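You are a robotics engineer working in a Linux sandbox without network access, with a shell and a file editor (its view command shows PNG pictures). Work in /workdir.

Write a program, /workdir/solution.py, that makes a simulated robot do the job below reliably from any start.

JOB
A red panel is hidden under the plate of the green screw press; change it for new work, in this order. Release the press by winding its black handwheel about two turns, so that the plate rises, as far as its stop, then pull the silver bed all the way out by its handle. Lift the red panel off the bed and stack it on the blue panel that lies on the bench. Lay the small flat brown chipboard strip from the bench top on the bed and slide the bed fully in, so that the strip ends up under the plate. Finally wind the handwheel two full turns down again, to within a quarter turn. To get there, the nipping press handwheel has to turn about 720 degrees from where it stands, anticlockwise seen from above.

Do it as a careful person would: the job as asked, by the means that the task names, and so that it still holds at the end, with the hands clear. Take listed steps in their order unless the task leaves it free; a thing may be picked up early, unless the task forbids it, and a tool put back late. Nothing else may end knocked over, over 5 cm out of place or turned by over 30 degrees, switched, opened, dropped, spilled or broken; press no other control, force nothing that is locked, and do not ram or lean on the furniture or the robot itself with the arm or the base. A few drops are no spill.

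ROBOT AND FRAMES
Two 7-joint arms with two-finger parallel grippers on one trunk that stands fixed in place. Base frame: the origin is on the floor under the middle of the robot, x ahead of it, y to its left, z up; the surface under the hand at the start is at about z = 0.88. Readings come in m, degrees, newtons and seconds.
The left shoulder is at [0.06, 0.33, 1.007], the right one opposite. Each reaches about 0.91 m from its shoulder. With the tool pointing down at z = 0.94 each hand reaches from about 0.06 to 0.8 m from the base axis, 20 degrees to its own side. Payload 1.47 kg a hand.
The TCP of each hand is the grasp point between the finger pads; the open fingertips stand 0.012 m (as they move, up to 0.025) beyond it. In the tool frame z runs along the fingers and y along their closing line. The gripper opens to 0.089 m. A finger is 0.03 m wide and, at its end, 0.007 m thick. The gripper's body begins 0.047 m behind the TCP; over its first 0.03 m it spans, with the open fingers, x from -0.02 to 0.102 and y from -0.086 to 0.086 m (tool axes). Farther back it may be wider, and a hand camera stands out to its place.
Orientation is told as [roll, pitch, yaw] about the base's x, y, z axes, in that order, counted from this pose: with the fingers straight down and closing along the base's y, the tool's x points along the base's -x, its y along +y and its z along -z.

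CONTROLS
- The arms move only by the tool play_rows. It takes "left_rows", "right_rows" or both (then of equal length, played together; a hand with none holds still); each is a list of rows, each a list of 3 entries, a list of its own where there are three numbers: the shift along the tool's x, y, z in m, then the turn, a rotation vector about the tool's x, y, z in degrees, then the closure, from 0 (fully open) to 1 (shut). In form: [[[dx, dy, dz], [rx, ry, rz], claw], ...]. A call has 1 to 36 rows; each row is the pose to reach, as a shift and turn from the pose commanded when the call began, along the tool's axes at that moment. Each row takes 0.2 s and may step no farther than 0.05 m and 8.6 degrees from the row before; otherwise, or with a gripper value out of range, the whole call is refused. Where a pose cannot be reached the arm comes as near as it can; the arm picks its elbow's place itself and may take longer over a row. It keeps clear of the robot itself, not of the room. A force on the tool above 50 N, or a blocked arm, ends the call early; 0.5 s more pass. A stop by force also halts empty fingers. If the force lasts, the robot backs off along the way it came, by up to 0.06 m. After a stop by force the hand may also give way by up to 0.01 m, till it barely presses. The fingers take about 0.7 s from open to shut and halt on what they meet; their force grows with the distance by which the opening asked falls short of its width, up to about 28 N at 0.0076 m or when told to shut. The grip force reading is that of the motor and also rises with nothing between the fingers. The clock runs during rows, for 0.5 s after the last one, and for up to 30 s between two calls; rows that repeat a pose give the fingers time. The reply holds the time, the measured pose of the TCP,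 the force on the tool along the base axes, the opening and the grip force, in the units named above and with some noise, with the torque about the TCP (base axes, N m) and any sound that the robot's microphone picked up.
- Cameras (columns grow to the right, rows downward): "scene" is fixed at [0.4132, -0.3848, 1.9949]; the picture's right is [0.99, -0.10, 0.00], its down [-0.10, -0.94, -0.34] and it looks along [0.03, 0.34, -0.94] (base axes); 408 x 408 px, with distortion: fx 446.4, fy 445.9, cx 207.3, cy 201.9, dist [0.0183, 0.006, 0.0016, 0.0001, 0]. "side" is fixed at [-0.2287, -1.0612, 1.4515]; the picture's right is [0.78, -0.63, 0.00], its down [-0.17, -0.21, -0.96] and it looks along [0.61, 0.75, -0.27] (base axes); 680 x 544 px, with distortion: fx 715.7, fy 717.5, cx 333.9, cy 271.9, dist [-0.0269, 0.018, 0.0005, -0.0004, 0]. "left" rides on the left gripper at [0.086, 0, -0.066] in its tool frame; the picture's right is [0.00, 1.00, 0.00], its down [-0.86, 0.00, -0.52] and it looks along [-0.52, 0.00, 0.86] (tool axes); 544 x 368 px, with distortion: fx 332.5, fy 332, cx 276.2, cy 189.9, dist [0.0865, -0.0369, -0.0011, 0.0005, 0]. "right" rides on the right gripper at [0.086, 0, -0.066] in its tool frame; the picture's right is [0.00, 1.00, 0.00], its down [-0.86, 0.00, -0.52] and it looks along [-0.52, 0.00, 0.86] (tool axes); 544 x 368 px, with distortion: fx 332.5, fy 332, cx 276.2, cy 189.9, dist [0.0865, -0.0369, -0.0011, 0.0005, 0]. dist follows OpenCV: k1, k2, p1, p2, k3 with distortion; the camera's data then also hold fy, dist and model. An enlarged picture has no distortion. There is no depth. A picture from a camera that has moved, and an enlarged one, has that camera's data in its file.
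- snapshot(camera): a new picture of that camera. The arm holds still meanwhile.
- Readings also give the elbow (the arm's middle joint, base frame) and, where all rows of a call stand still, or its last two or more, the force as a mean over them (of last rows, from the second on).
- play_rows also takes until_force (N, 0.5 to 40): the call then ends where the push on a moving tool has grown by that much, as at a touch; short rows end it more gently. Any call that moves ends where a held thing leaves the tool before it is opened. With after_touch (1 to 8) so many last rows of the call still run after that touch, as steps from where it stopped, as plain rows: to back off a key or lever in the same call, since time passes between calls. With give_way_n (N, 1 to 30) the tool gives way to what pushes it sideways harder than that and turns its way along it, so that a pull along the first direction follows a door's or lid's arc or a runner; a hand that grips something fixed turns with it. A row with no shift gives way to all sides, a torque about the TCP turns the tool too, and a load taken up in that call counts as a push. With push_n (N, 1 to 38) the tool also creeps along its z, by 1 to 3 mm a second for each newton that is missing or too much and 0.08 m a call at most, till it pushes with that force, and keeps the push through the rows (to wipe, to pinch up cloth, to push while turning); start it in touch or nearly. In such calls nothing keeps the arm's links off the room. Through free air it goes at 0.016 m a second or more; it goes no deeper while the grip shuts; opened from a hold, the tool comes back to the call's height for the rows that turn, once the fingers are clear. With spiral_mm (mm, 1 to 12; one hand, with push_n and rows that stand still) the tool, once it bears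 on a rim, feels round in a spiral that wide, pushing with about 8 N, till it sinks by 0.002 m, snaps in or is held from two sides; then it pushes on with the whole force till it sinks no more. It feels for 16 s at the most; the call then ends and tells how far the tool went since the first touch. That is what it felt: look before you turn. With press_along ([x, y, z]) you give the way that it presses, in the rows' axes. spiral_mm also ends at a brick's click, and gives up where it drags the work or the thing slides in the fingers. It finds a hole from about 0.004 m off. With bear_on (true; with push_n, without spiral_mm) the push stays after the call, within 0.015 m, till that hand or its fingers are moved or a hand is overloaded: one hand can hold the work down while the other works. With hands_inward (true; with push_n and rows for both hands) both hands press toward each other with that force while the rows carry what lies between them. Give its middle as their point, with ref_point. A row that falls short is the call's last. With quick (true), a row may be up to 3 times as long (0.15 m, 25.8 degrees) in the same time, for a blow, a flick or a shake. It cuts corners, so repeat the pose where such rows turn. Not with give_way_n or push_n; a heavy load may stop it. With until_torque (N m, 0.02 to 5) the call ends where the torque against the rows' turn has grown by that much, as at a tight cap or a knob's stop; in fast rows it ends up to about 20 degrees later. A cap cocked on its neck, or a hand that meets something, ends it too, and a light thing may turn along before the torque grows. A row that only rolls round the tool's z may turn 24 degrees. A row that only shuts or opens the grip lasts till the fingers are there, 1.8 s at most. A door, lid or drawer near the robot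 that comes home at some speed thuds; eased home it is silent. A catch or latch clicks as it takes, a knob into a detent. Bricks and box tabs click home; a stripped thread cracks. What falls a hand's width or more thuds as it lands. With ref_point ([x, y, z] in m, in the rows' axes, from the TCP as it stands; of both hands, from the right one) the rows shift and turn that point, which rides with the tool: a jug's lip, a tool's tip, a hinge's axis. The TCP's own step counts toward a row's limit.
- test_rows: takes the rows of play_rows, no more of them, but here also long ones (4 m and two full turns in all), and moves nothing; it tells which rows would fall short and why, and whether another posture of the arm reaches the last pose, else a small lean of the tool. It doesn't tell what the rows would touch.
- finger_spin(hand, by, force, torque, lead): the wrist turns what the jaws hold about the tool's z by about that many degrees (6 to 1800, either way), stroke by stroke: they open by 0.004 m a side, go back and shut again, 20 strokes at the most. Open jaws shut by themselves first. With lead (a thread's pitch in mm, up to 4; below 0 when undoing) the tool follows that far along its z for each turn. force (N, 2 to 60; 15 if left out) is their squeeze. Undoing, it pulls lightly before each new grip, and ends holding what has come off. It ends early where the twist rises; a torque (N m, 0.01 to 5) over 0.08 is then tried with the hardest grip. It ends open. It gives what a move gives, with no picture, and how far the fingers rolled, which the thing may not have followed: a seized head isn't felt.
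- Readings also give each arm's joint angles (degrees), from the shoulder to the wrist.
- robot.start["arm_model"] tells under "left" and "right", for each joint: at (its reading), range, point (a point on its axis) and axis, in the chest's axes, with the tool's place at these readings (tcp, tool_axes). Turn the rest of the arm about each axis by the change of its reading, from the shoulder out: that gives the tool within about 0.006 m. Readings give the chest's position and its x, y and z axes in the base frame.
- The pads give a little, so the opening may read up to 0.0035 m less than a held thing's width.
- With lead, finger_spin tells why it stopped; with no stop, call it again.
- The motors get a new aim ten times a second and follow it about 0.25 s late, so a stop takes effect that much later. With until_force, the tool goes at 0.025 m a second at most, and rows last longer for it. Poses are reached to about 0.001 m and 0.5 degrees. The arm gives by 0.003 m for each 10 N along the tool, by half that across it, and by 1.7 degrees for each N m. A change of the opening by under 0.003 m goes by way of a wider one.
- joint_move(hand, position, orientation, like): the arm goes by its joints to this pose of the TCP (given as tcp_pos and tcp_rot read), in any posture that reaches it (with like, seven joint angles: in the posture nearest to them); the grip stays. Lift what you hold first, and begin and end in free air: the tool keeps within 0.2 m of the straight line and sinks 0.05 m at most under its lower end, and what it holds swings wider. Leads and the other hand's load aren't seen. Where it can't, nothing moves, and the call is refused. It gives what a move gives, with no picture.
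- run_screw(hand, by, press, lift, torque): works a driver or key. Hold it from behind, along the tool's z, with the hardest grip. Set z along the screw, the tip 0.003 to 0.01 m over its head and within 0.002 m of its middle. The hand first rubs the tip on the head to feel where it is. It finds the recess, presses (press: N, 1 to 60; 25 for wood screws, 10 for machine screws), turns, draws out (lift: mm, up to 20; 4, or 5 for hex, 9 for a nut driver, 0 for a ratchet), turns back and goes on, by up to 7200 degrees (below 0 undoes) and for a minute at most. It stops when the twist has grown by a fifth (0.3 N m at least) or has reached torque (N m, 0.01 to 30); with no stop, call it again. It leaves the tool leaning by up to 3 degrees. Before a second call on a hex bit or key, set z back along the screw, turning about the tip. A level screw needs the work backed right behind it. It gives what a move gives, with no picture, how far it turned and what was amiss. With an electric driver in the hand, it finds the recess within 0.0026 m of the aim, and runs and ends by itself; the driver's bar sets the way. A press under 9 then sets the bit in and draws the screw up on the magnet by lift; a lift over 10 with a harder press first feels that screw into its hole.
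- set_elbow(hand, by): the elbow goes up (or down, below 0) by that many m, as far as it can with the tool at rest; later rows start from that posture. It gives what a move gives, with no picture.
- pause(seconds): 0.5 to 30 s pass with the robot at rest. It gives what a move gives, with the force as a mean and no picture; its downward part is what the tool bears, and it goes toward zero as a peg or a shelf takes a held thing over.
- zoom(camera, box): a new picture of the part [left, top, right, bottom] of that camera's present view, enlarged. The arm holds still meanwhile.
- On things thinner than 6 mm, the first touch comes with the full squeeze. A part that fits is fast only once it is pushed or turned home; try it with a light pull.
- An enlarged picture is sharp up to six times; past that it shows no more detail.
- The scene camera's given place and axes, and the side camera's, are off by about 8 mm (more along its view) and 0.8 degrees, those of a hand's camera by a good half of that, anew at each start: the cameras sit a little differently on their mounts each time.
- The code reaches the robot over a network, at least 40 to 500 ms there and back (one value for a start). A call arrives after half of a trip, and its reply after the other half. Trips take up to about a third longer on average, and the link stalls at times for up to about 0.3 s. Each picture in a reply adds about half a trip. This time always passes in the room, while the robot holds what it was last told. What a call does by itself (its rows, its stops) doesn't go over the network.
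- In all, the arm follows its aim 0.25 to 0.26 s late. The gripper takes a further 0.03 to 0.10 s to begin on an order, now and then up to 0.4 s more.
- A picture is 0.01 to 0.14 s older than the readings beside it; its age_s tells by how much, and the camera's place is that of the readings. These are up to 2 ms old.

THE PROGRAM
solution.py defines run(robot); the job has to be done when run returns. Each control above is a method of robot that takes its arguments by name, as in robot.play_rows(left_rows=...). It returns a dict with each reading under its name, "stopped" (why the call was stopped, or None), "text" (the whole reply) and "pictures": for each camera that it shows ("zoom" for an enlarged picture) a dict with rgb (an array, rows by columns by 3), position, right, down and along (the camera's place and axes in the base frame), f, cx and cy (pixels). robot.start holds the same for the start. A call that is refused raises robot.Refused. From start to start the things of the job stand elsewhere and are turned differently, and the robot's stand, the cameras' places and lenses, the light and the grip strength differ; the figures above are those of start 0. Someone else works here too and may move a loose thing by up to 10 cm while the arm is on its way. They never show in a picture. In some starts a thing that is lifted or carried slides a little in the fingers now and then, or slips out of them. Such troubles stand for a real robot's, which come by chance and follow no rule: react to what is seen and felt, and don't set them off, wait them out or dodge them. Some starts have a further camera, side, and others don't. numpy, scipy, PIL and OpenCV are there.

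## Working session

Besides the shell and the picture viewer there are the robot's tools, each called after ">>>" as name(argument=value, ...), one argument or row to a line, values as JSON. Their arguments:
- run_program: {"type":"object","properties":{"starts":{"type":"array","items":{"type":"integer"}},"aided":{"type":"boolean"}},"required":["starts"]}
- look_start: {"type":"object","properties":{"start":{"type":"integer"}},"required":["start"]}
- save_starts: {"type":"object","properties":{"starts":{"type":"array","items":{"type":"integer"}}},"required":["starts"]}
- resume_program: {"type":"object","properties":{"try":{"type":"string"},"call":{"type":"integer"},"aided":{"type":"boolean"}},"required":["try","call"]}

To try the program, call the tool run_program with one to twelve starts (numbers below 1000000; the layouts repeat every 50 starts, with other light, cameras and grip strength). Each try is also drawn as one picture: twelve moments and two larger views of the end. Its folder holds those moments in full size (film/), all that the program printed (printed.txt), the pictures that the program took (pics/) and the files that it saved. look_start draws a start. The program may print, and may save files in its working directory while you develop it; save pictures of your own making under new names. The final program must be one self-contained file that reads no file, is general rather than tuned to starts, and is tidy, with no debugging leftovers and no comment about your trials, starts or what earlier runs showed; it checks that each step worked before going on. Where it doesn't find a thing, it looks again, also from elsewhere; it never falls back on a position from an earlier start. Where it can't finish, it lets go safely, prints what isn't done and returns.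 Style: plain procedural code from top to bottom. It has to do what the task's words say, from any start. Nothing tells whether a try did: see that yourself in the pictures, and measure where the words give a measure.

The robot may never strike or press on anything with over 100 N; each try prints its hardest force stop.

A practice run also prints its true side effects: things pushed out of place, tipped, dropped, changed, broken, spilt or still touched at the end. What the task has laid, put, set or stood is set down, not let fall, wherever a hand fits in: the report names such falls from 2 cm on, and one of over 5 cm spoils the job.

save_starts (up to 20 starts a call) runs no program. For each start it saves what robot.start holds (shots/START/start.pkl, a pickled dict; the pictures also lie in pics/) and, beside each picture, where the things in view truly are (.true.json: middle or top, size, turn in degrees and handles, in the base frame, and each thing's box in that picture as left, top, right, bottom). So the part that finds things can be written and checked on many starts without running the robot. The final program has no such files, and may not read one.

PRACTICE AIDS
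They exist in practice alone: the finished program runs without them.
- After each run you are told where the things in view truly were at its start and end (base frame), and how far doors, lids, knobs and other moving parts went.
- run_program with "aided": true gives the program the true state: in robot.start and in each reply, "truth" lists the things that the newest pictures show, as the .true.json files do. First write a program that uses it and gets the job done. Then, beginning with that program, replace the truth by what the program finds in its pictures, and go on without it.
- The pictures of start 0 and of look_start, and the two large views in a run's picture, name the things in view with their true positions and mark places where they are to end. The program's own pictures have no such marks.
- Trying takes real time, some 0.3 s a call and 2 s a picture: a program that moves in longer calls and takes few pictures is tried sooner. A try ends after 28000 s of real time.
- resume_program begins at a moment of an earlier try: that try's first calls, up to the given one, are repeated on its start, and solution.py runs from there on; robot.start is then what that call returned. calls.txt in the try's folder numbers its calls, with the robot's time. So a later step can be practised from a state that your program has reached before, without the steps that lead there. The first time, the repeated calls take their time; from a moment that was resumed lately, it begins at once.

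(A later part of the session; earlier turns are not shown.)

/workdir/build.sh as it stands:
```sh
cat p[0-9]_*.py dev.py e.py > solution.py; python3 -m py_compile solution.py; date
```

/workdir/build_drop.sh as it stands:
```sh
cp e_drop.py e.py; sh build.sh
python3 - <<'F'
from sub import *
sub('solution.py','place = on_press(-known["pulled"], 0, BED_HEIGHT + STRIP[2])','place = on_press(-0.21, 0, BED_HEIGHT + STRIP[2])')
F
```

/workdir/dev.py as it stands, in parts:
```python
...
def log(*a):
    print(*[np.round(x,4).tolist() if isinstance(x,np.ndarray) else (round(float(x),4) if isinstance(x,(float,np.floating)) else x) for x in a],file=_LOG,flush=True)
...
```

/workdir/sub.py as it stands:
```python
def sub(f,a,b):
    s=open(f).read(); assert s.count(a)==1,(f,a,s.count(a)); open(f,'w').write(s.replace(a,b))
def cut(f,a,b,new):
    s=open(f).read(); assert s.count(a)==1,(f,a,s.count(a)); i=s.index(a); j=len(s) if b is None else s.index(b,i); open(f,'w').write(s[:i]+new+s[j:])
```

```bash
cd /workdir
cat > lg2.py <<'E'
import sys,re
L=open(f'runs/{sys.argv[1]}/log.txt').read().split('=== DROP')[int(sys.argv[2])].split('\n'); out=[]
for l in L:
    if 'TRUE chip' in l: out.append('T'+l[26:])
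    elif '## seek' in l: m=re.search(r'strip=(\{middle=(\S+) yaw=(\S+) \S+ clear=(\S+) share=(\S+?)\}|None)',l); out.append('seek '+(' '.join(m.groups()[1:]) if m.group(2) else 'None'))
    elif '## find_again' in l: out.append('again '+re.sub(r'slope=\S+|middle=|[{}]','',l.split('->')[1]))
    elif '## touch_down' in l: out.append('touch'+l.split('->')[1])
    elif 'carry_strip>set_opening' in l: out.append('grip '+re.search(r'p=\S+',l).group(0)+re.search(r' w=\S+',l).group(0))
    elif 'draw_out_strip>hover ' in l: out.append('DRAW')
    elif 'slide_bed>set_opening' in l: out.append('BED')
    elif 'left the tool' in l: out.append('slip')
print(L[0]); print(' | '.join(out).replace('| seek','\nseek')[:int(sys.argv[3])])
E
python3 lg2.py 032_start29 -1 2200; python3 lg2.py 032_start20 -1 1300;  python3 lg2.py 032_start4 -1 1700; python3 lg2.py 032_start4 2 1800
```

```text
 dark [-0.2717, 0.1991, 0.038] 52.6508
seek [0.529,-0.0178,0.9255] 85.615 0.994 1.000 | again  [0.5289,-0.0175,0.9255] yaw=85.383  clear=0.891 share=1.000 | touch 0.000 | grip p=[0.5285,-0.0176,0.9475] w=0.0303 | slip | T[0.477, 0.089, 0.882] -97.0 0 
seek [0.4762,0.0884,0.8835] -6.981 0.875 1.000 
seek [0.4766,0.0885,0.8835] -6.975 0.905 1.000 | BED 
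seek [0.4766,0.088,0.8835] -6.943 0.914 1.000 | again  [0.477,0.0889,0.8835] yaw=-6.972  clear=1.000 share=0.938 | touch -0.000 | grip p=[0.4772,0.0883,0.9049] w=0.0303 | touch 0.001 | T[0.48, 0.345, 0.882] -97.0 0 
seek [0.4797,0.3444,0.8835] -7.075 0.993 1.000 | BED 
seek [0.4796,0.3444,0.8835] -7.000 0.963 1.000 | again  [0.4798,0.3444,0.8835] yaw=-7.164  clear=0.980 share=0.917 | touch -0.001 | grip p=[0.4797,0.3442,0.9049] w=0.0301 | slip | T[0.49, 0.185, 0.891] -150.0 17 
seek [0.4891,0.1841,0.8835] -62.565 0.952 0.979 | again  [0.4876,0.188,0.8835] yaw=-61.122  clear=0.932 share=0.875 | touch 0.010 | grip p=[0.4895,0.1879,0.9186] w=0.0196 | T[0.487, 0.182, 0.89] -149.0 16 
seek [0.4859,0.1806,0.8835] -61.817 0.900 1.000 | again  [0.4845,0.1844,0.8835] yaw=-60.846  clear=0.920 share=0.812 | touch 0.009 | grip p=[0.4853,0.1848,0.9171] w=0.0185 | T[0.481, 0.177, 0.889] -155.0 15 
seek [0.4802,0.1763,0.8835] -67.513 0.839 1.000 | BED 
seek [0.4806,0.176,0.8835] -67.443 0.867 1.000 | BED 
seek [0.48,0.1763,0.8835] -66.791 0.840 1.000 | DRAW | again  [0.4807,0.1791,0.8835] yaw=-64.822  clear=0.978 share=0.771 | touch 0.009 
seek [0.4799,0.1761,0.8835] -67.246 0.835 1.000 | DRAW | again  [0.4809,0.1799,0.8835] yaw=-63.187  clear=0.967 share=0.708 | touch 0.009 
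seek [0.4809,0.1759,0.8835] -67.452 0.850 1.000 | DRAW | again  [0.4814,0.1797,0.8835] yaw=-65.252  clear=0.970 share=0.750 | touch 0.009 | T[0.482, 0.177, 0.889] -155.0 15 
seek [0.4809,0.176,0.8835] -67.325 0.844 1.000 | DRAW | again  [0.4819,0.1794,0.8835] yaw=-63.678  clear=0.965 share=0.646 | touch 0.009 
seek [0.481,0.1758,0.8835] -67.582 0.840 1.000 | DRAW | again  [0.4819,0.1793,0.8835] yaw=-63.580  clear=0.964 share=0.708 | touch 0.010 
seek [0.4811,0.176,0.8835] -67.392 0.831 1.000 | again  [0.4804,0.179,0.8835] yaw=-66.400  clear=0.939 share=0.896 | touch 0.009 | grip p=[0.4805,0.1791,
 stack [-0.3866, -0.029, 0.038] 20.2444
seek [0.5338,0.0144,0.9257] 89.282 0.933 1.000 | again  [0.5339,0.0153,0.9257] yaw=89.649  clear=0.981 share=1.000 | touch -0.000 | grip p=[0.534,0.0153,0.9476] w=0.0304 | T[0.358, -0.007, 0.902] -68.0 0 
seek [0.6581,0.2121,0.8837] 89.476 0.676 0.438 
seek None | BED | T[0.359, -0.006, 0.902] -68.0 0 
seek [0.3586,-0.0067,0.9037] 22.578 0.973 0.729 | BED | T[0.357, -0.006, 0.902] -68.0 0 
seek None | BED 
seek None | BED | T[0.351, -0.008, 0.902] -67.0 0 
seek None | BED 
seek None
 stack [-0.4335, -0.1197, 0.038] 127.0182
seek [0.5355,0.0735,0.9256] 89.718 1.000 1.000 | again  [0.5354,0.0743,0.9256] yaw=90.000  clear=0.991 share=1.000 | touch -0.000 | grip p=[0.5357,0.0734,0.9474] w=0.0298 | T[0.31, -0.049, 0.894] -142.0 19 
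seek None 
seek [0.3017,-0.04,0.8836] -57.074 0.781 0.667 | again  None 
seek [0.3021,-0.0406,0.8836] -57.775 0.729 0.667 | again  None 
seek [0.302,-0.0401,0.8836] -57.805 0.791 0.625 | BED 
seek [0.3021,-0.0408,0.8836] -57.100 0.733 0.667 | BED 
seek [0.3022,-0.0401,0.8836] -56.140 0.753 0.667 | DRAW | again  None 
seek [0.3021,-0.0406,0.8836] -57.624 0.769 0.667 | DRAW | again  None 
seek [0.3017,-0.0396,0.8836] -56.909 0.784 0.625 | DRAW | again  None 
seek [0.3019,-0.0404,0.8836] -56.900 0.746 0.646 | DRAW | again  None 
seek None | BED 
seek [0.3021,-0.0404,0.8836] -57.258 0.745 0.667 | BED 
seek [0.3015,-0.0398,0.8836] -57.099 0.773 0.667 | again  None 
seek [0.3019,-0.0399,0.8836] -56.903 0.756 0.667 | again  None 
seek [0.3018,-0.0399,0.8836] -57.279 0.774 0.688 | again  None 
seek [0.3017,-0.0398,0.8836] -57.483 0.782 0.667 | again  None 
seek [0.3015,-0.0396,0.8836] -57.091 0.776 0.625 | BED 
seek [0.3016,-0.0399,0.8836] -57.358 0.793 0.625 | BED 
seek [0.3021,-0.0401,0.8836] -57.979 0.743 0.646 | DRAW | again  None 
seek [0.3018,-0.0398,0.8836] -57.433 0.782 0.667 | DRAW | again  [0.312,-0.0427,0.8836] yaw=-43.346  clear=0.483 share=0.833 | touch 0.017 | T[0.31, -0.048, 0.894] -142.0 19 
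seek [0.3022,-0.0404,0.8836] -57.343 0.743 0.667 | DRAW | again  [0.3121,-0.0432,0.8836] yaw=-42.884  clear=0.651 share=1.000 | touch 0.017 
seek [0.3018,-0.0397,0.8836] -57.279 0.785 0.625 | DRAW | again  None 
seek None | BED 
seek [0.3015,-0.0395,0.8836] -57.037 0.789 0.
 dark [-0.258, 0.1897, 0.038] 74.4231
seek [0.5324,0.0685,0.9256] 89.996 0.999 1.000 | again  [0.5324,0.0694,0.9256] yaw=89.999  clear=0.995 share=1.000 | touch -0.000 | grip p=[0.5332,0.0696,0.9474] w=0.0302 | T[0.487, 0.26, 0.888] -12.0 15 
seek [0.4871,0.26,0.8836] 77.530 0.916 1.000 
seek [0.4868,0.26,0.8836] 77.661 0.948 0.938 | again  [0.4874,0.2639,0.8836] yaw=78.008  clear=0.844 share=0.667 | touch 0.009 | grip p=[0.4861,0.2639,0.9153] w=0.0182 | T[0.478, 0.261, 0.882] -2.0 0 
seek [0.4783,0.2612,0.8836] 88.064 0.721 1.000 | again  [0.4777,0.262,0.8836] yaw=87.093  clear=0.892 share=0.708 | touch 0.009 | grip p=[0.4785,0.2612,0.9153] w=0.0178 | T[0.476, 0.261, 0.882] 0.0 0 
seek [0.4759,0.2611,0.8836] 89.972 0.827 1.000 | BED 
seek [0.4762,0.261,0.8836] 89.994 0.759 1.000 | BED 
seek [0.4763,0.2613,0.8836] 89.980 0.826 1.000 | DRAW | again  [0.4748,0.2625,0.8836] yaw=89.992  clear=0.809 share=0.708 | touch 0.001 | T[0.462, 0.261, 0.882] 0.0 0 
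seek [0.4619,0.2609,0.8836] -89.989 0.902 1.000 | again  [0.4618,0.2615,0.8836] yaw=90.000  clear=0.925 share=1.000 | touch 0.002 | grip p=[0.4639,0.2635,0.9095] w=0.0175 | slip | T[0.471, 0.26, 0.882] 2.0 0 
seek [0.4708,0.2603,0.8836] -87.608 0.828 1.000 | again  [0.4704,0.2613,0.8836] yaw=-88.381  clear=0.875 share=1.000 | touch 0.009 | grip p=[0.4695,0.2604,0.9146] w=0.0179 
seek [0.4713,0.2603,0.8836] -87.726 0.992 1.000 | BED 
seek [0.4708,0.2603,0.8836] -87.699 0.888 1.000 | BED 
seek [0.471,0.2603,0.8836] -87.801 0.990 1.000 | DRAW | again  [0.4708,0.2613,0.8836] yaw=-87.946  clear=0.896 share=1.000 | touch 0.001 | T[0.447, 0.259, 0.882] 2.0 0 
seek [0.4469,0.259,0.8836] -87.414 0.971 1.000 | again  [0.4467,0.2602,0.8836] yaw=-87.193  clear=0.901 share=1.000 | touch -0.000 | grip p=[0.4467,0.2598,0.905] w=0.0299 | touch 0.001 | T[0.536, 0.069, 0.925] 0
```

```bash
cd /workdir && ls && wc -l p[0-9]_*.py && cat build.sh build_drop.sh
```

```text
__pycache__
build.sh
build_drop.sh
dev.py
e.py
e_drop.py
e_full.py
e_offsets.py
e_stain.py
kin.py
lg.sh
lg2.py
lib0.py
mont.py
off.py
p1_motion.py
p2_camera.py
p3_find.py
p4_press.py
p5_room.py
p6_panel.py
p7_strip.py
p8_run.py
pics
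runs
shots
solution.py
start0
sub.py
sum.py
t1.py
t10.py
t11.py
t12.py
t13.py
t14.py
t15.py
t16.py
t17.py
t18.py
t19.py
t2.py
t20.py
t21.py
t22.py
t23.py
t24.py
t25.py
t26.py
t27.py
t28.py
t29.py
t3.py
t30.py
t4.py
t5.py
t6.py
t7.py
t8.py
t9.py
tab.py
v
  228 p1_motion.py
  152 p2_camera.py
  247 p3_find.py
  234 p4_press.py
   97 p5_room.py
  230 p6_panel.py
  211 p7_strip.py
   76 p8_run.py
 1475 total
cat p[0-9]_*.py dev.py e.py > solution.py; python3 -m py_compile solution.py; date
cp e_drop.py e.py; sh build.sh
python3 - <<'F'
from sub import *
sub('solution.py','place = on_press(-known["pulled"], 0, BED_HEIGHT + STRIP[2])','place = on_press(-0.21, 0, BED_HEIGHT + STRIP[2])')
F
```

```bash
cd /workdir && cat p7_strip.py
```

```text
# ---------------------------------------------------------------- the chipboard strip

STRIP_CLEAR = 0.007


def strip_pose(middle, grip, turned=0.0):
    """The hand round a strip whose top face has this middle, its fingertips level with the strip's underside.

    Near the press the hand leans back, out of the way of the handwheel.
    """
    yaw = grip["yaw"] + turned
    offset = grip["slide"] * heading(yaw) + (fingertip(grip["span"]) - STRIP[2]) * UP
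    near = ramp(press_axes(middle)[0], -0.18, -0.155) * over_bed(middle) * (middle[2] > known["bench"] + BED_HEIGHT)
    lean = about(heading(known["press"][2] + 90), -7 * near)
    return middle + lean @ offset, lean @ tool_axes(yaw)


def panel_room(points):
    """The least distance of these points from the panels that lie on the bench, taken as a stack."""
    low = points[points[:, 2] < known["bench"] + 2 * PANEL[2] + 0.004]
    panels = [known[kind] for kind in ("blue", "red") if kind in known and not on_bed(known[kind])]
    return min([beyond(low, panel).min(initial=np.inf) for panel in panels], default=np.inf)


def hand_room(pose, width, pulled, strip):
    """The least room that a hand has on its way down to this pose at the strip."""
    points = np.vstack([hand_points(drawn_back(pose, by), width) for by in (0.002, 0.045, 0.09)])
    on_bench = floor_of(strip) < known["bench"] + PANEL[2] / 2
    return min(press_room(points + 0.006 * on_bed(strip) * UP, pulled), panel_room(points) if on_bench else np.inf)


def strip_grips(strip, pulled, margin=0.003, spans=STRIP[1:2], hands=HANDS):
    """The ways to take the strip with the bed `pulled` out, with room for the hand, the most natural first."""
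    for hand in sorted(hands, key=lambda hand: -SIDE[hand] * strip["middle"][1]):
        natural = -20 * SIDE[hand]
        for span in spans:
            yaw = natural + wrap(strip["yaw"] + (0 if span == STRIP[1] else 90) - natural, 180)
            for slide in (0.0, 0.012, -0.012, 0.022, -0.022) if span == STRIP[1] else (0.0,):
                for grip in [dict(hand=hand, span=span, slide=slide, yaw=way) for way in (yaw, wrap(yaw + 180))]:
                    pose = strip_pose(strip["middle"], grip)
                    if (abs(grip["yaw"]) < 160 and hand_room(pose, span + 2 * STRIP_CLEAR, pulled, strip) > margin
                            and at_ease({hand: pose})):
                        yield grip


def strip_grip(strip, pulled, **options):
    return next(strip_grips(strip, pulled, **options), None)


def hover(hand, pose, width):
    """Bring one hand to rest over a pose, with the other one out of its way, and take its picture."""
    other = HANDS[hand == "left"]
    over = drawn_back(pose, 0.09)
    before = shifted(over, 0.04 * UP - 0.05 * heading(known["press"][2]))
    travel({hand: [(*before, width), over], other: [rest_pose(other)] * 2}, step=0.035, turn=7)
    settle()
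    return look(hand)


def touch_down(hand, pose):
    """Lower the hand till it touches; how far above the pose that happened."""
    if not play({hand: [shifted(pose, 0.01 * UP)]}, step=0.005, until_force=5):
        play({hand: [shifted(pose, -0.006 * UP)]}, step=0.0015, until_force=3)
    return known["aim"][hand][0][2] - pose[0][2]


def draw_back(hand, width):
    """Open the hand to this width and draw it back along its fingers."""
    pose = shifted(known["aim"][hand], 0.001 * UP)
    travel({hand: [(*pose, width)] * 3 + [drawn_back(pose, 0.05)]}, step=0.015)


def strip_route(strip, grip, place):
    """The poses that take the held strip to just over `place`; onto the bed it comes crosswise and from the side."""
    goal = dict(strip, middle=place)
    turn, last = 0.0, []
    if on_bed(goal):
        turn = np.copysign(90, grip["yaw"]) + known["press"][2] - grip["yaw"]
    if on_bed(goal) and not on_bed(strip):
        goal["middle"] = on_press(-0.255, np.copysign(0.11, press_axes(strip["middle"])[1]), BED_HEIGHT + STRIP[2])
        last = [(place + 0.013 * UP, turn)]
    stages = carry_stages(strip, goal, turn, known["pulled"], 2 * PANEL[2] + 0.006,
                          lambda middle, turned: hand_points(strip_pose(middle, grip, turned), grip["span"]))
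    return [strip_pose(middle, grip, turned) for middle, turned in stages + last]


def carry_strip(strip, grip, place):
    """Pick the strip up and set it down with its middle at `place`; where the hand is held up, it is put back.

    The fingers may touch down higher than the bench, where the strip has come to lie on a panel.
    """
    hand, span, yaw = grip["hand"], grip["span"], grip["yaw"]
    width = span + 2 * STRIP_CLEAR

    def held():
        return abs(opening(hand) - span) < 0.005

    strip = find_again("strip", [hover(hand, strip_pose(strip["middle"], grip), width)], strip)
    grips = strip_grips(strip, known["pulled"], 0.001, [span], [hand]) if strip else []
    grip = next((grip for grip in grips if abs(grip["yaw"] - yaw) < 30), None)
    if not grip:
        return
    pose = strip_pose(strip["middle"], grip)
    travel({hand: [drawn_back(pose, 0.09), drawn_back(pose, 0.025)]}, step=0.02)
    if touch_down(hand, pose) < 2 * PANEL[2] + 0.003:
        travel({hand: [(*shifted(known["aim"][hand], 0.001 * UP), width)]})
        set_opening(hand, span - 0.012)
        poses = strip_route(strip, grip, place)
        if held():
            play({hand: poses[:1]}, step=0.007)
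        if held() and play({hand: poses[1:]}, step=0.02, turn=5) and held():
            reached = np.argmin([np.linalg.norm(stage[0] - known["aim"][hand][0]) for stage in poses])
            play({hand: poses[reached::-1]}, step=0.02, turn=5)
        if held():
            position, axes = known["aim"][hand]
            floor = known["bench"] + BED_HEIGHT * over_bed(position)
            touch_down(hand, (np.r_[position[:2], floor + fingertip(span)], axes))
    draw_back(hand, width)


def fingertip_pose(spot, yaw, lean):
    """The shut hand with the lowest part of its fingertips on this spot, leaning back from the press."""
    axes = about(heading(known["press"][2] + 90), -lean) @ tool_axes(yaw)
    points = hand_points((np.zeros(3), axes), 0.0)
    return spot - points[points[:, 2] < points[:, 2].min() + 0.001].mean(0), axes


def draw_out_strip(strip):
    """Slide the strip under a fingertip out of a corner where the fingers cannot get round it."""
    hand = HANDS[int(strip["middle"][1] < 0)]
    spots = [strip["middle"] + along * heading(strip["yaw"]) + across * heading(strip["yaw"] + 90)
             for along in np.linspace(-0.028, 0.028, 9) for across in (-0.008, 0.0, 0.008)]
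    ways = [(yaw, 0) for yaw in range(-90, 91, 15)] + [(known["press"][2] - 90 * SIDE[hand], lean) for lean in (20, 35)]
    options = [(fingertip_pose(spot, *way), np.linalg.norm(spot - strip["middle"])) for spot in spots for way in ways]
    pose, _ = max(options,
                  key=lambda option: min(hand_room(option[0], 0, known["pulled"], strip), 0.012) - 0.1 * option[1])
    for shift in [length * heading(known["press"][2] + way) for length in (0.04, 0.07, 0.1)
                  for way in (180, 150, 210, 120, 240, 90, 270)]:
        moved = [dict(strip, middle=strip["middle"] + part * shift) for part in (0.3, 0.6, 1.0)]
        if strip_grip(moved[-1], known["pulled"], margin=0.008) and all(
                panel_room(edge_points(thing)) > 0 and
                hand_room(shifted(pose, thing["middle"] - strip["middle"]), 0, known["pulled"], strip) > 0.003
                for thing in moved):
            seen = find_again("strip", [hover(hand, pose, 0.0)], strip)
            if seen and touch_down(hand, shifted(pose, seen["middle"] - strip["middle"])) < PANEL[2] + 0.004:
                pressed = shifted(known["aim"][hand], -0.002 * UP)
                play({hand: [pressed, shifted(pressed, shift)]}, step=0.005)
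            draw_back(hand, 0.0)
            return
    raise Trouble("the fingers cannot get at the strip")


def laying_hands():
    """The hands that reach the middle of the bed when it is out."""
    place = on_press(-BED_TRAVEL, 0, BED_HEIGHT + STRIP[2])
    return [hand for hand in HANDS
            if at_ease({hand: strip_pose(place, dict(span=STRIP[1], slide=0.0, yaw=-90 * SIDE[hand]))})]


def move_strip_aside(strip):
    """Bring the strip to a free place on the bench, from where a hand can take it to the bed."""
    grip = strip_grip(strip, known["pulled"], spans=STRIP[1::-1])
    if grip:
        hands = laying_hands()
        for place in sorted(free_places(STRIP, ("blue", "red")),
                            key=lambda place: np.linalg.norm(place - on_press(-0.265, 0.38, 0))):
            if (strip_grip(dict(strip, middle=place), BED_TRAVEL, margin=0.025, hands=hands)
                    and at_ease({grip["hand"]: strip_pose(place, grip)})):
                return carry_strip(strip, grip, place)
    return draw_out_strip(strip)


def clear_strip():
    """See to it that the strip lies where the fingers get round it with the bed out."""
    for _ in range(7):
        strip = seek("strip")["strip"]
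        if strip is None:
            raise Trouble("the strip is not to be seen")
        if strip_grip(strip, BED_TRAVEL, margin=0.006):
            return
        move_strip_aside(strip)
    raise Trouble("the strip does not get to a free place")


def lay_strip():
    """Lay the strip on the middle of the bed, where the plate will be over it.

    A strip that the fingers do not get may lean on something: first the bed is slid away, then the strip is drawn out.
    """
    strip, misses = None, 0
    for _ in range(10):
        if known["pulled"] < BED_TRAVEL - 0.005:
            slide_bed(BED_TRAVEL)
        place = on_press(-known["pulled"], 0, BED_HEIGHT + STRIP[2])
        before, strip = strip, seek("strip")["strip"]
        if strip and on_bed(strip) and np.linalg.norm(strip["middle"] - place) < 0.028:
            return
        misses = misses + 1 if before and strip and np.linalg.norm(strip["middle"] - before["middle"]) < 0.012 else 0
        grip = strip and strip_grip(strip, known["pulled"], hands=laying_hands())
        if misses > 2:
            draw_out_strip(strip)
        elif grip and misses < 2:
            carry_strip(strip, grip, place)
        elif strip and (on_bed(strip) or (misses < 2 and strip_grip(strip, known["pulled"], spans=STRIP[1::-1]))):
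            move_strip_aside(strip)
        else:
            slide_bed(0.015)
            clear_strip()
    raise Trouble("the strip does not come to lie on the bed")
```

```bash
cd /workdir && cat p1_motion.py p2_camera.py
```

```text
"""Change the work in the nipping press: wind up, bed out, red panel onto the blue one, strip in, wind down."""
from itertools import islice

import cv2
import numpy as np
from scipy.ndimage import map_coordinates
from scipy.optimize import least_squares, linprog, minimize
from scipy.spatial.transform import Rotation

HANDS = ("left", "right")
SIDE = {"left": 1.0, "right": -1.0}
UP = np.array([0.0, 0.0, 1.0])
TOOL_DOWN = np.diag([-1.0, 1.0, -1.0])
FULL_OPENING = 0.089
BENCH_HEIGHT, BENCH_COLOUR = 0.88, np.log([200, 175, 138])

# The things of the job, in metres. Heights count from the bench, lengths from the press's screw toward its back.
PANEL = (0.16, 0.11, 0.010)
STRIP = (0.07, 0.03, 0.004)
WHEEL_RADIUS, WHEEL_HEIGHT = 0.10, 0.262
BED_HEIGHT, BED_FRONT, BED_HALF_WIDTH, BED_TRAVEL = 0.042, -0.15, 0.095, 0.15
HANDLE_BAR, HANDLE_HALF_WIDTH = -0.19, 0.045
PLATE_HALF, PLATE_HEIGHT, BASE_HEIGHT = (0.068, 0.09), 0.10, 0.03
NEIGHBOUR_CORNER, NEIGHBOUR_ACROSS = (-0.115, 0.24), 0.41  # the tall foil press that stands to the left

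# What the program knows: the robot, its last reply, the poses commanded, and what the cameras have found.
known = {}


class Trouble(Exception):
    """A step cannot be finished."""


# ---------------------------------------------------------------- geometry

def heading(degrees):
    return np.array([np.cos(np.radians(degrees)), np.sin(np.radians(degrees)), 0.0])


def about(axis, degrees):
    return Rotation.from_rotvec(np.asarray(axis, float) * np.radians(degrees)).as_matrix()


def wrap(degrees, period=360.0):
    return (degrees + period / 2) % period - period / 2


def tool_axes(yaw, lean=0.0):
    """Fingers down with the camera on the side `yaw`; with `lean` the fingers swing up toward that side."""
    along = heading(yaw) * np.sin(np.radians(lean)) - UP * np.cos(np.radians(lean))
    camera_side = heading(yaw) * np.cos(np.radians(lean)) + UP * np.sin(np.radians(lean))
    return np.column_stack([camera_side, np.cross(along, camera_side), along])


def angle_between(a, b):
    return np.degrees(Rotation.from_matrix(a.T @ b).magnitude())


def shifted(pose, by):
    return pose[0] + by, pose[1]


def drawn_back(pose, by):
    """The pose that lies this far back along the fingers."""
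    return shifted(pose, -by * pose[1][:, 2])


# ---------------------------------------------------------------- arm model

def arm_frames(hand, joints):
    """The tool's pose and each joint's point and axis at these joint angles."""
    model = known["arm_model"][hand]
    turn, shift = np.eye(3), known["chest"].copy()
    points, axes = [], []
    for point, axis, zero, angle in zip(model["point"], model["axis"], model["at"], joints):
        points.append(turn @ point + shift)
        axes.append(turn @ axis)
        step = cv2.Rodrigues(np.radians(angle - zero) * np.array(axis))[0]
        shift = shift + turn @ (point - step @ point)
        turn = turn @ step
    return turn @ model["tcp"] + shift, turn @ np.array(model["tool_axes"]).T, np.array(points), np.array(axes)


def shoulder(hand):
    return arm_frames(hand, np.zeros(7))[2][1]


def solve_arm(hand, pose, seed=None):
    """Joint angles for a pose, elbow up and well inside the joint ranges, or None where it is out of reach."""
    low, high = np.array(known["arm_model"][hand]["range"]).T + [[10], [-10]]
    low[3] = 32
    if seed is None:
        reach = pose[0] - 0.2 * pose[1][:, 2] - shoulder(hand)
        seed = [-SIDE[hand] * np.degrees(np.arctan2(reach[1], reach[0])), 15, 0, 85, 0, 50, 0]
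    joints = np.array(seed, float)
    for count in range(60):
        position, axes, joint_points, joint_axes = arm_frames(hand, joints)
        miss = np.r_[pose[0] - position, 0.3 * cv2.Rodrigues(pose[1] @ axes.T)[0].ravel()]
        if count > 10 and np.linalg.norm(miss) < 5e-4:
            return joints
        jacobian = np.vstack([np.cross(joint_axes, position - joint_points).T, 0.3 * joint_axes.T])
        inverse = jacobian.T @ np.linalg.inv(jacobian @ jacobian.T + 1e-4 * np.eye(6))
        step = np.degrees(inverse @ miss)
        if count < 20:
            step -= 0.3 * (np.eye(7) - inverse @ jacobian)[:, 2] * joints[2]
        joints = np.clip(joints + step * min(1.0, 15 / max(np.abs(step).max(), 1e-9)), low, high)
    return None


# ---------------------------------------------------------------- moving

def measured(hand):
    reply = known["reply"]
    axes = Rotation.from_euler("xyz", reply[hand + "_tcp_rot"], degrees=True).as_matrix() @ TOOL_DOWN
    return np.array(reply[hand + "_tcp_pos"]), axes


def force(hand):
    reply = known["reply"]
    return np.array(reply.get(hand + "_mean force", reply[hand + "_wrist_force"]))


def opening(hand):
    return known["reply"][hand + "_gripper_width"]


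def settle(hands=HANDS):
    """Let the arms come to rest and take their measured poses as the commanded ones."""
    known["reply"] = known["robot"].pause(seconds=0.5)
    for hand in hands:
        known["aim"][hand] = measured(hand)


def nearest_on(route, position):
    """The pose along a route that lies nearest to this position."""
    poses = [(place, end[1]) for start, end in zip(route, route[1:]) for place in np.linspace(start[0], end[0], 30)]
    return min(poses, key=lambda pose: np.linalg.norm(pose[0] - position))


def play(routes, step=0.045, turn=8.3, **options):
    """Lead the hands through their routes together; returns why the motion ended early, or None.

    A route is a list of poses (position, axes); a third entry sets the opening from there on.
    """
    rows = {hand: [] for hand in routes}
    last = {hand: known["aim"][hand] for hand in routes}
    width = {hand: known["width"][hand] for hand in routes}
    for goals in zip(*routes.values()):
        count = 1
        for hand, goal in zip(routes, goals):
            count = max(count, np.linalg.norm(goal[0] - last[hand][0]) / step,
                        angle_between(goal[1], last[hand][1]) / turn)
        count = int(np.ceil(count - 1e-6))
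        for hand, goal in zip(routes, goals):
            position, axes = last[hand]
            swing = Rotation.from_matrix(axes.T @ goal[1]).as_rotvec()
            width[hand] = goal[2] if len(goal) > 2 else width[hand]
            for part in np.arange(1, count + 1) / count:
                rows[hand].append((position + part * (goal[0] - position),
                                   axes @ Rotation.from_rotvec(part * swing).as_matrix(), width[hand]))
            last[hand] = goal[:2]
    for first in range(0, len(next(iter(rows.values()))), 36):
        batch = {hand: rows[hand][first:first + 36] for hand in routes}
        arguments = {}
        for hand in routes:
            origin, axes = known["aim"][hand]
            arguments[hand + "_rows"] = [
                [(axes.T @ (p - origin)).tolist(), Rotation.from_matrix(axes.T @ r).as_rotvec(degrees=True).tolist(),
                 float(np.clip(1 - w / FULL_OPENING, 0, 1))] for p, r, w in batch[hand]]
        reply = known["reply"] = known["robot"].play_rows(**arguments, **options)
        ended = reply["stopped"] or ("out of reach" if "out of reach" in reply["text"] else None)
        for hand in routes:
            if "on the row's line" in reply["text"]:
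                known["aim"][hand] = nearest_on([known["aim"][hand]] + batch[hand], measured(hand)[0])
            else:
                known["aim"][hand] = measured(hand) if ended else batch[hand][-1][:2]
            known["width"][hand] = batch[hand][-1][2]
            if ended and len({row[2] for row in batch[hand]}) > 1:
                known["width"][hand] = opening(hand)
        if ended:
            return ended
    return None


def travel(routes, **options):
    """A motion through free air, which has to arrive."""
    ended = play(routes, **options)
    if ended:
        raise Trouble("a hand did not get through: " + ended)


def set_opening(hand, width):
    play({hand: [(*known["aim"][hand], width)]})


def repose(hand, pose):
    """Take the arm by its joints to a pose high over the bench, in its regular posture."""
    joints = solve_arm(hand, pose)
    if joints is None:
        raise Trouble("the %s arm does not reach its place" % hand)
    angles = Rotation.from_matrix(pose[1] @ TOOL_DOWN).as_euler("xyz", degrees=True)
    known["reply"] = known["robot"].joint_move(hand=hand, position=pose[0].tolist(), orientation=angles.tolist(),
                                               like=joints.tolist())
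    known["aim"][hand] = measured(hand)


def straighten(hands):
    """Where an arm has drifted out of its regular posture, take it back there, with the hand in its place."""
    for hand in hands:
        regular = solve_arm(hand, known["aim"][hand])
        if regular is not None and np.abs(regular - known["reply"][hand + "_joint angles"]).max() > 40:
            repose(hand, known["aim"][hand])


def rest_pose(hand):
    return np.array([0.42, 0.30 * SIDE[hand], 1.22]), tool_axes(0, 25)


def wake(robot):
    start = robot.start
    known.clear()
    known.update(robot=robot, reply=start, arm_model=start["arm_model"], chest=np.array(start["chest position"]))
    known["aim"] = {hand: measured(hand) for hand in HANDS}
    known["width"] = {hand: opening(hand) for hand in HANDS}
    known["mount"] = {hand: np.zeros(6) for hand in HANDS}
    known["balance"] = {hand: np.ones(3) for hand in HANDS}
    known.update(bench=BENCH_HEIGHT, pulled=0.0, wound=0.0)


# ---------------------------------------------------------------- cameras

BURNT_OUT = 250


def as_view(hand, picture):
    """A hand camera's picture, white-balanced, with the part that the hand's own fingers cover marked as unseen.

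    Red is the first colour to burn out on bright wood; there it is estimated from the other two.
    """
    red, green, blue = np.moveaxis(np.clip(picture["rgb"] * known["balance"][hand], 1, 255), -1, 0)
    red = np.where(red > BURNT_OUT, np.maximum(red, green * (green / blue) ** 0.57), red)
    view = dict(picture, camera=hand, rgb=np.dstack([red, green, blue]).astype(np.float32))
    view["axes"] = np.column_stack([picture["right"], picture["down"], picture["along"]])
    view["seen"] = np.ones(view["rgb"].shape[:2], np.uint8)
    position, axes = measured(hand)
    half = opening(hand) / 2
    for side in (-1, 1):
        corners = [[x, side * (half + y), z] for x in (-0.018, 0.018)
                   for y, z in ((-0.003, 0.029 - 0.25 * half), (0.013, 0.029 - 0.25 * half),
                                (-0.003, -0.04), (0.03, -0.04))]
        finger = project(view, position + np.array(corners) @ axes.T, np.zeros(6))
        cv2.fillConvexPoly(view["seen"], cv2.convexHull(np.clip(finger, -2000, 2000).astype(np.int32)), 0)
    return view


def look(hand):
    return as_view(hand, known["robot"].snapshot(camera=hand)["pictures"][hand])


def wood_colour(view):
    """The logarithm of the bench's colour in this view."""
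    rgb = np.log(view["rgb"][view["seen"] > 0][::7] + 5)
    warmth, redness = rgb[:, 0] - rgb[:, 2], rgb[:, 0] - rgb[:, 1]
    well_lit = (rgb[:, 1] > np.log(70)) & (rgb[:, 0] < np.log(BURNT_OUT))
    wood = well_lit & (warmth > 0.2) & (warmth < 0.8) & (redness < 0.28)
    return np.median(rgb[wood], 0) if wood.sum() > 200 else BENCH_COLOUR


def balance_white(view):
    """Take the colour cast out of this camera's further pictures, judging by a view of the bench."""
    gains = known["balance"][view["camera"]] * np.exp(BENCH_COLOUR - wood_colour(view))
    known["balance"][view["camera"]] = gains / gains.min()


def camera_place(view, error=None):
    """The camera's position and axes, corrected by the error of its mount."""
    if error is None:
        error = known["mount"][view["camera"]]
    return view["position"] + view["axes"] @ error[:3], view["axes"] @ cv2.Rodrigues(error[3:])[0]


def project(view, points, error=None):
    position, axes = camera_place(view, error)
    local = (points - position) @ axes
    depth = np.maximum(local[..., 2], 1e-3)
    x, y = np.clip(local[..., 0] / depth, -1.25, 1.25), np.clip(local[..., 1] / depth, -1.0, 1.0)
    k1, k2, p1, p2, k3 = view.get("dist", np.zeros(5))
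    r2 = x * x + y * y
    radial = 1 + r2 * (k1 + r2 * (k2 + r2 * k3))
    u = x * radial + 2 * p1 * x * y + p2 * (r2 + 2 * x * x)
    v = y * radial + 2 * p2 * x * y + p1 * (r2 + 2 * y * y)
    return np.stack([view["cx"] + view["f"] * u, view["cy"] + view.get("fy", view["f"]) * v], -1)


def colours(view, points):
    """The colour that the view shows at each of these points in the room; NaN where it does not see them."""
    pixels = project(view, points).reshape(-1, 2).astype(np.float32)
    count = len(pixels)
    pixels = np.resize(pixels, (count // 1024 + 1, 1024, 2))
    rgb = cv2.remap(view["rgb"], pixels, None, cv2.INTER_LINEAR, borderMode=cv2.BORDER_REPLICATE).reshape(-1, 3)
    seen = cv2.remap(view["seen"], pixels, None, cv2.INTER_NEAREST).ravel()
    rgb[seen == 0] = np.nan
    return rgb[:count].reshape(points.shape)


def plane_grid(low, high, z, cell, slope=(0.0, 0.0)):
    """Points of a plane, `z` high at its middle, as a picture whose rows run along x and whose columns along y."""
    spots = np.stack(np.meshgrid(np.arange(low[0], high[0], cell), np.arange(low[1], high[1], cell), indexing="ij"), -1)
    return np.dstack([spots, z + (spots - np.add(low, high) / 2) @ slope])


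def texture(rgb):
    """Fine grain of a top view as an 8-bit picture, and where it shows bare wood."""
    seen = np.isfinite(rgb[..., 0])
    rgb = np.nan_to_num(rgb) + 1
    wood = seen & (rgb[..., 0] > 1.2 * rgb[..., 2]) & (rgb[..., 0] < 1.45 * rgb[..., 1]) & (rgb[..., 1] > 50)
    wood = cv2.morphologyEx(wood.astype(np.uint8), cv2.MORPH_CLOSE, np.ones((3, 3)))
    grey, weight = np.log(rgb.sum(-1)), wood.astype(np.float32)
    smooth = cv2.GaussianBlur(grey * weight, (0, 0), 6) / (cv2.GaussianBlur(weight, (0, 0), 6) + 1e-6)
    grain = cv2.GaussianBlur((grey - smooth) * weight, (0, 0), 1.0)
    return np.clip(128 + 900 * grain, 0, 255).astype(np.uint8), cv2.erode(wood, np.ones((15, 15)))


def shared_marks(first, second, grid, reach):
    """Marks in the wood that two top views both show: where each of them puts them."""
    (image_a, wood_a), (image_b, wood_b) = first, second
    marks = cv2.goodFeaturesToTrack(image_a, 80, 0.02, 14, mask=wood_a & wood_b, blockSize=9)
    pairs = []
    for column, row in ([] if marks is None else marks[:, 0].astype(int)):
        border = 12 + reach
        if min(row, column, image_a.shape[0] - 1 - row, image_a.shape[1] - 1 - column) < border:
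            continue
        patch = image_a[row - 12:row + 13, column - 12:column + 13]
        around = image_b[row - border:row + border + 1, column - border:column + border + 1]
        match = cv2.matchTemplate(around, patch, cv2.TM_CCOEFF_NORMED)
        i, j = np.unravel_index(match.argmax(), match.shape)
        if match[i, j] < 0.7 or min(i, j) == 0 or max(i, j) == 2 * reach:
            continue
        fine = [0.5 * (a - c) / (a - 2 * b + c - 1e-9) for a, b, c in (match[i - 1:i + 2, j], match[i, j - 1:j + 2])]
        slip = (np.array([i, j]) - reach + fine) * (grid[1, 0, 0] - grid[0, 0, 0])
        pairs.append((grid[row, column], grid[row, column] + np.r_[slip, 0]))
    return np.array(pairs).reshape(-1, 2, 3)


def calibrate(views):
    """Find the errors of the hand cameras' mounts and the bench's height, so that all views of the wood agree."""
    guess = np.r_[known["mount"]["left"], known["mount"]["right"], known["bench"]]
    spread = np.r_[np.tile([0.005] * 3 + [0.009] * 3, 2), 0.005]
    usual = np.r_[np.zeros(12), BENCH_HEIGHT]
    agreeing = 0
    for reach in (20, 5):
        grid = plane_grid((0.2, -0.62), (0.8, 0.62), known["bench"], 0.0015)
        tops = [texture(colours(view, grid)) for view in views]
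        links = []
        for a in range(len(views)):
            for b in range(a):
                marks = shared_marks(tops[a], tops[b], grid, reach)
                if len(marks) >= 4:
                    places = camera_place(views[a]), camera_place(views[b])
                    links.append([(views[index], (marks[:, end] - places[end][0]) @ places[end][1])
                                  for end, index in enumerate((a, b))])

        def misses(values):
            mounts = {"left": values[:6], "right": values[6:12]}
            result = [0.0005 * (values - usual) / spread]
            for link in links:
                spots = []
                for view, rays in link:
                    position, axes = camera_place(view, mounts[view["camera"]])
                    rays = rays @ axes.T
                    spots.append(position[:2] + rays[:, :2] * (values[12] - position[2]) / rays[:, 2:])
                result.append((spots[0] - spots[1]).ravel())
            return np.concatenate(result)

        for scale in (0.004, 0.0006):
            guess = least_squares(misses, guess, loss="cauchy", f_scale=scale, x_scale=spread).x
        known["mount"], known["bench"] = {"left": guess[:6], "right": guess[6:12]}, guess[12]
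        agreeing = np.sum(np.abs(misses(guess)[13:]).reshape(-1, 2).max(1) < 0.001)
    return agreeing
```

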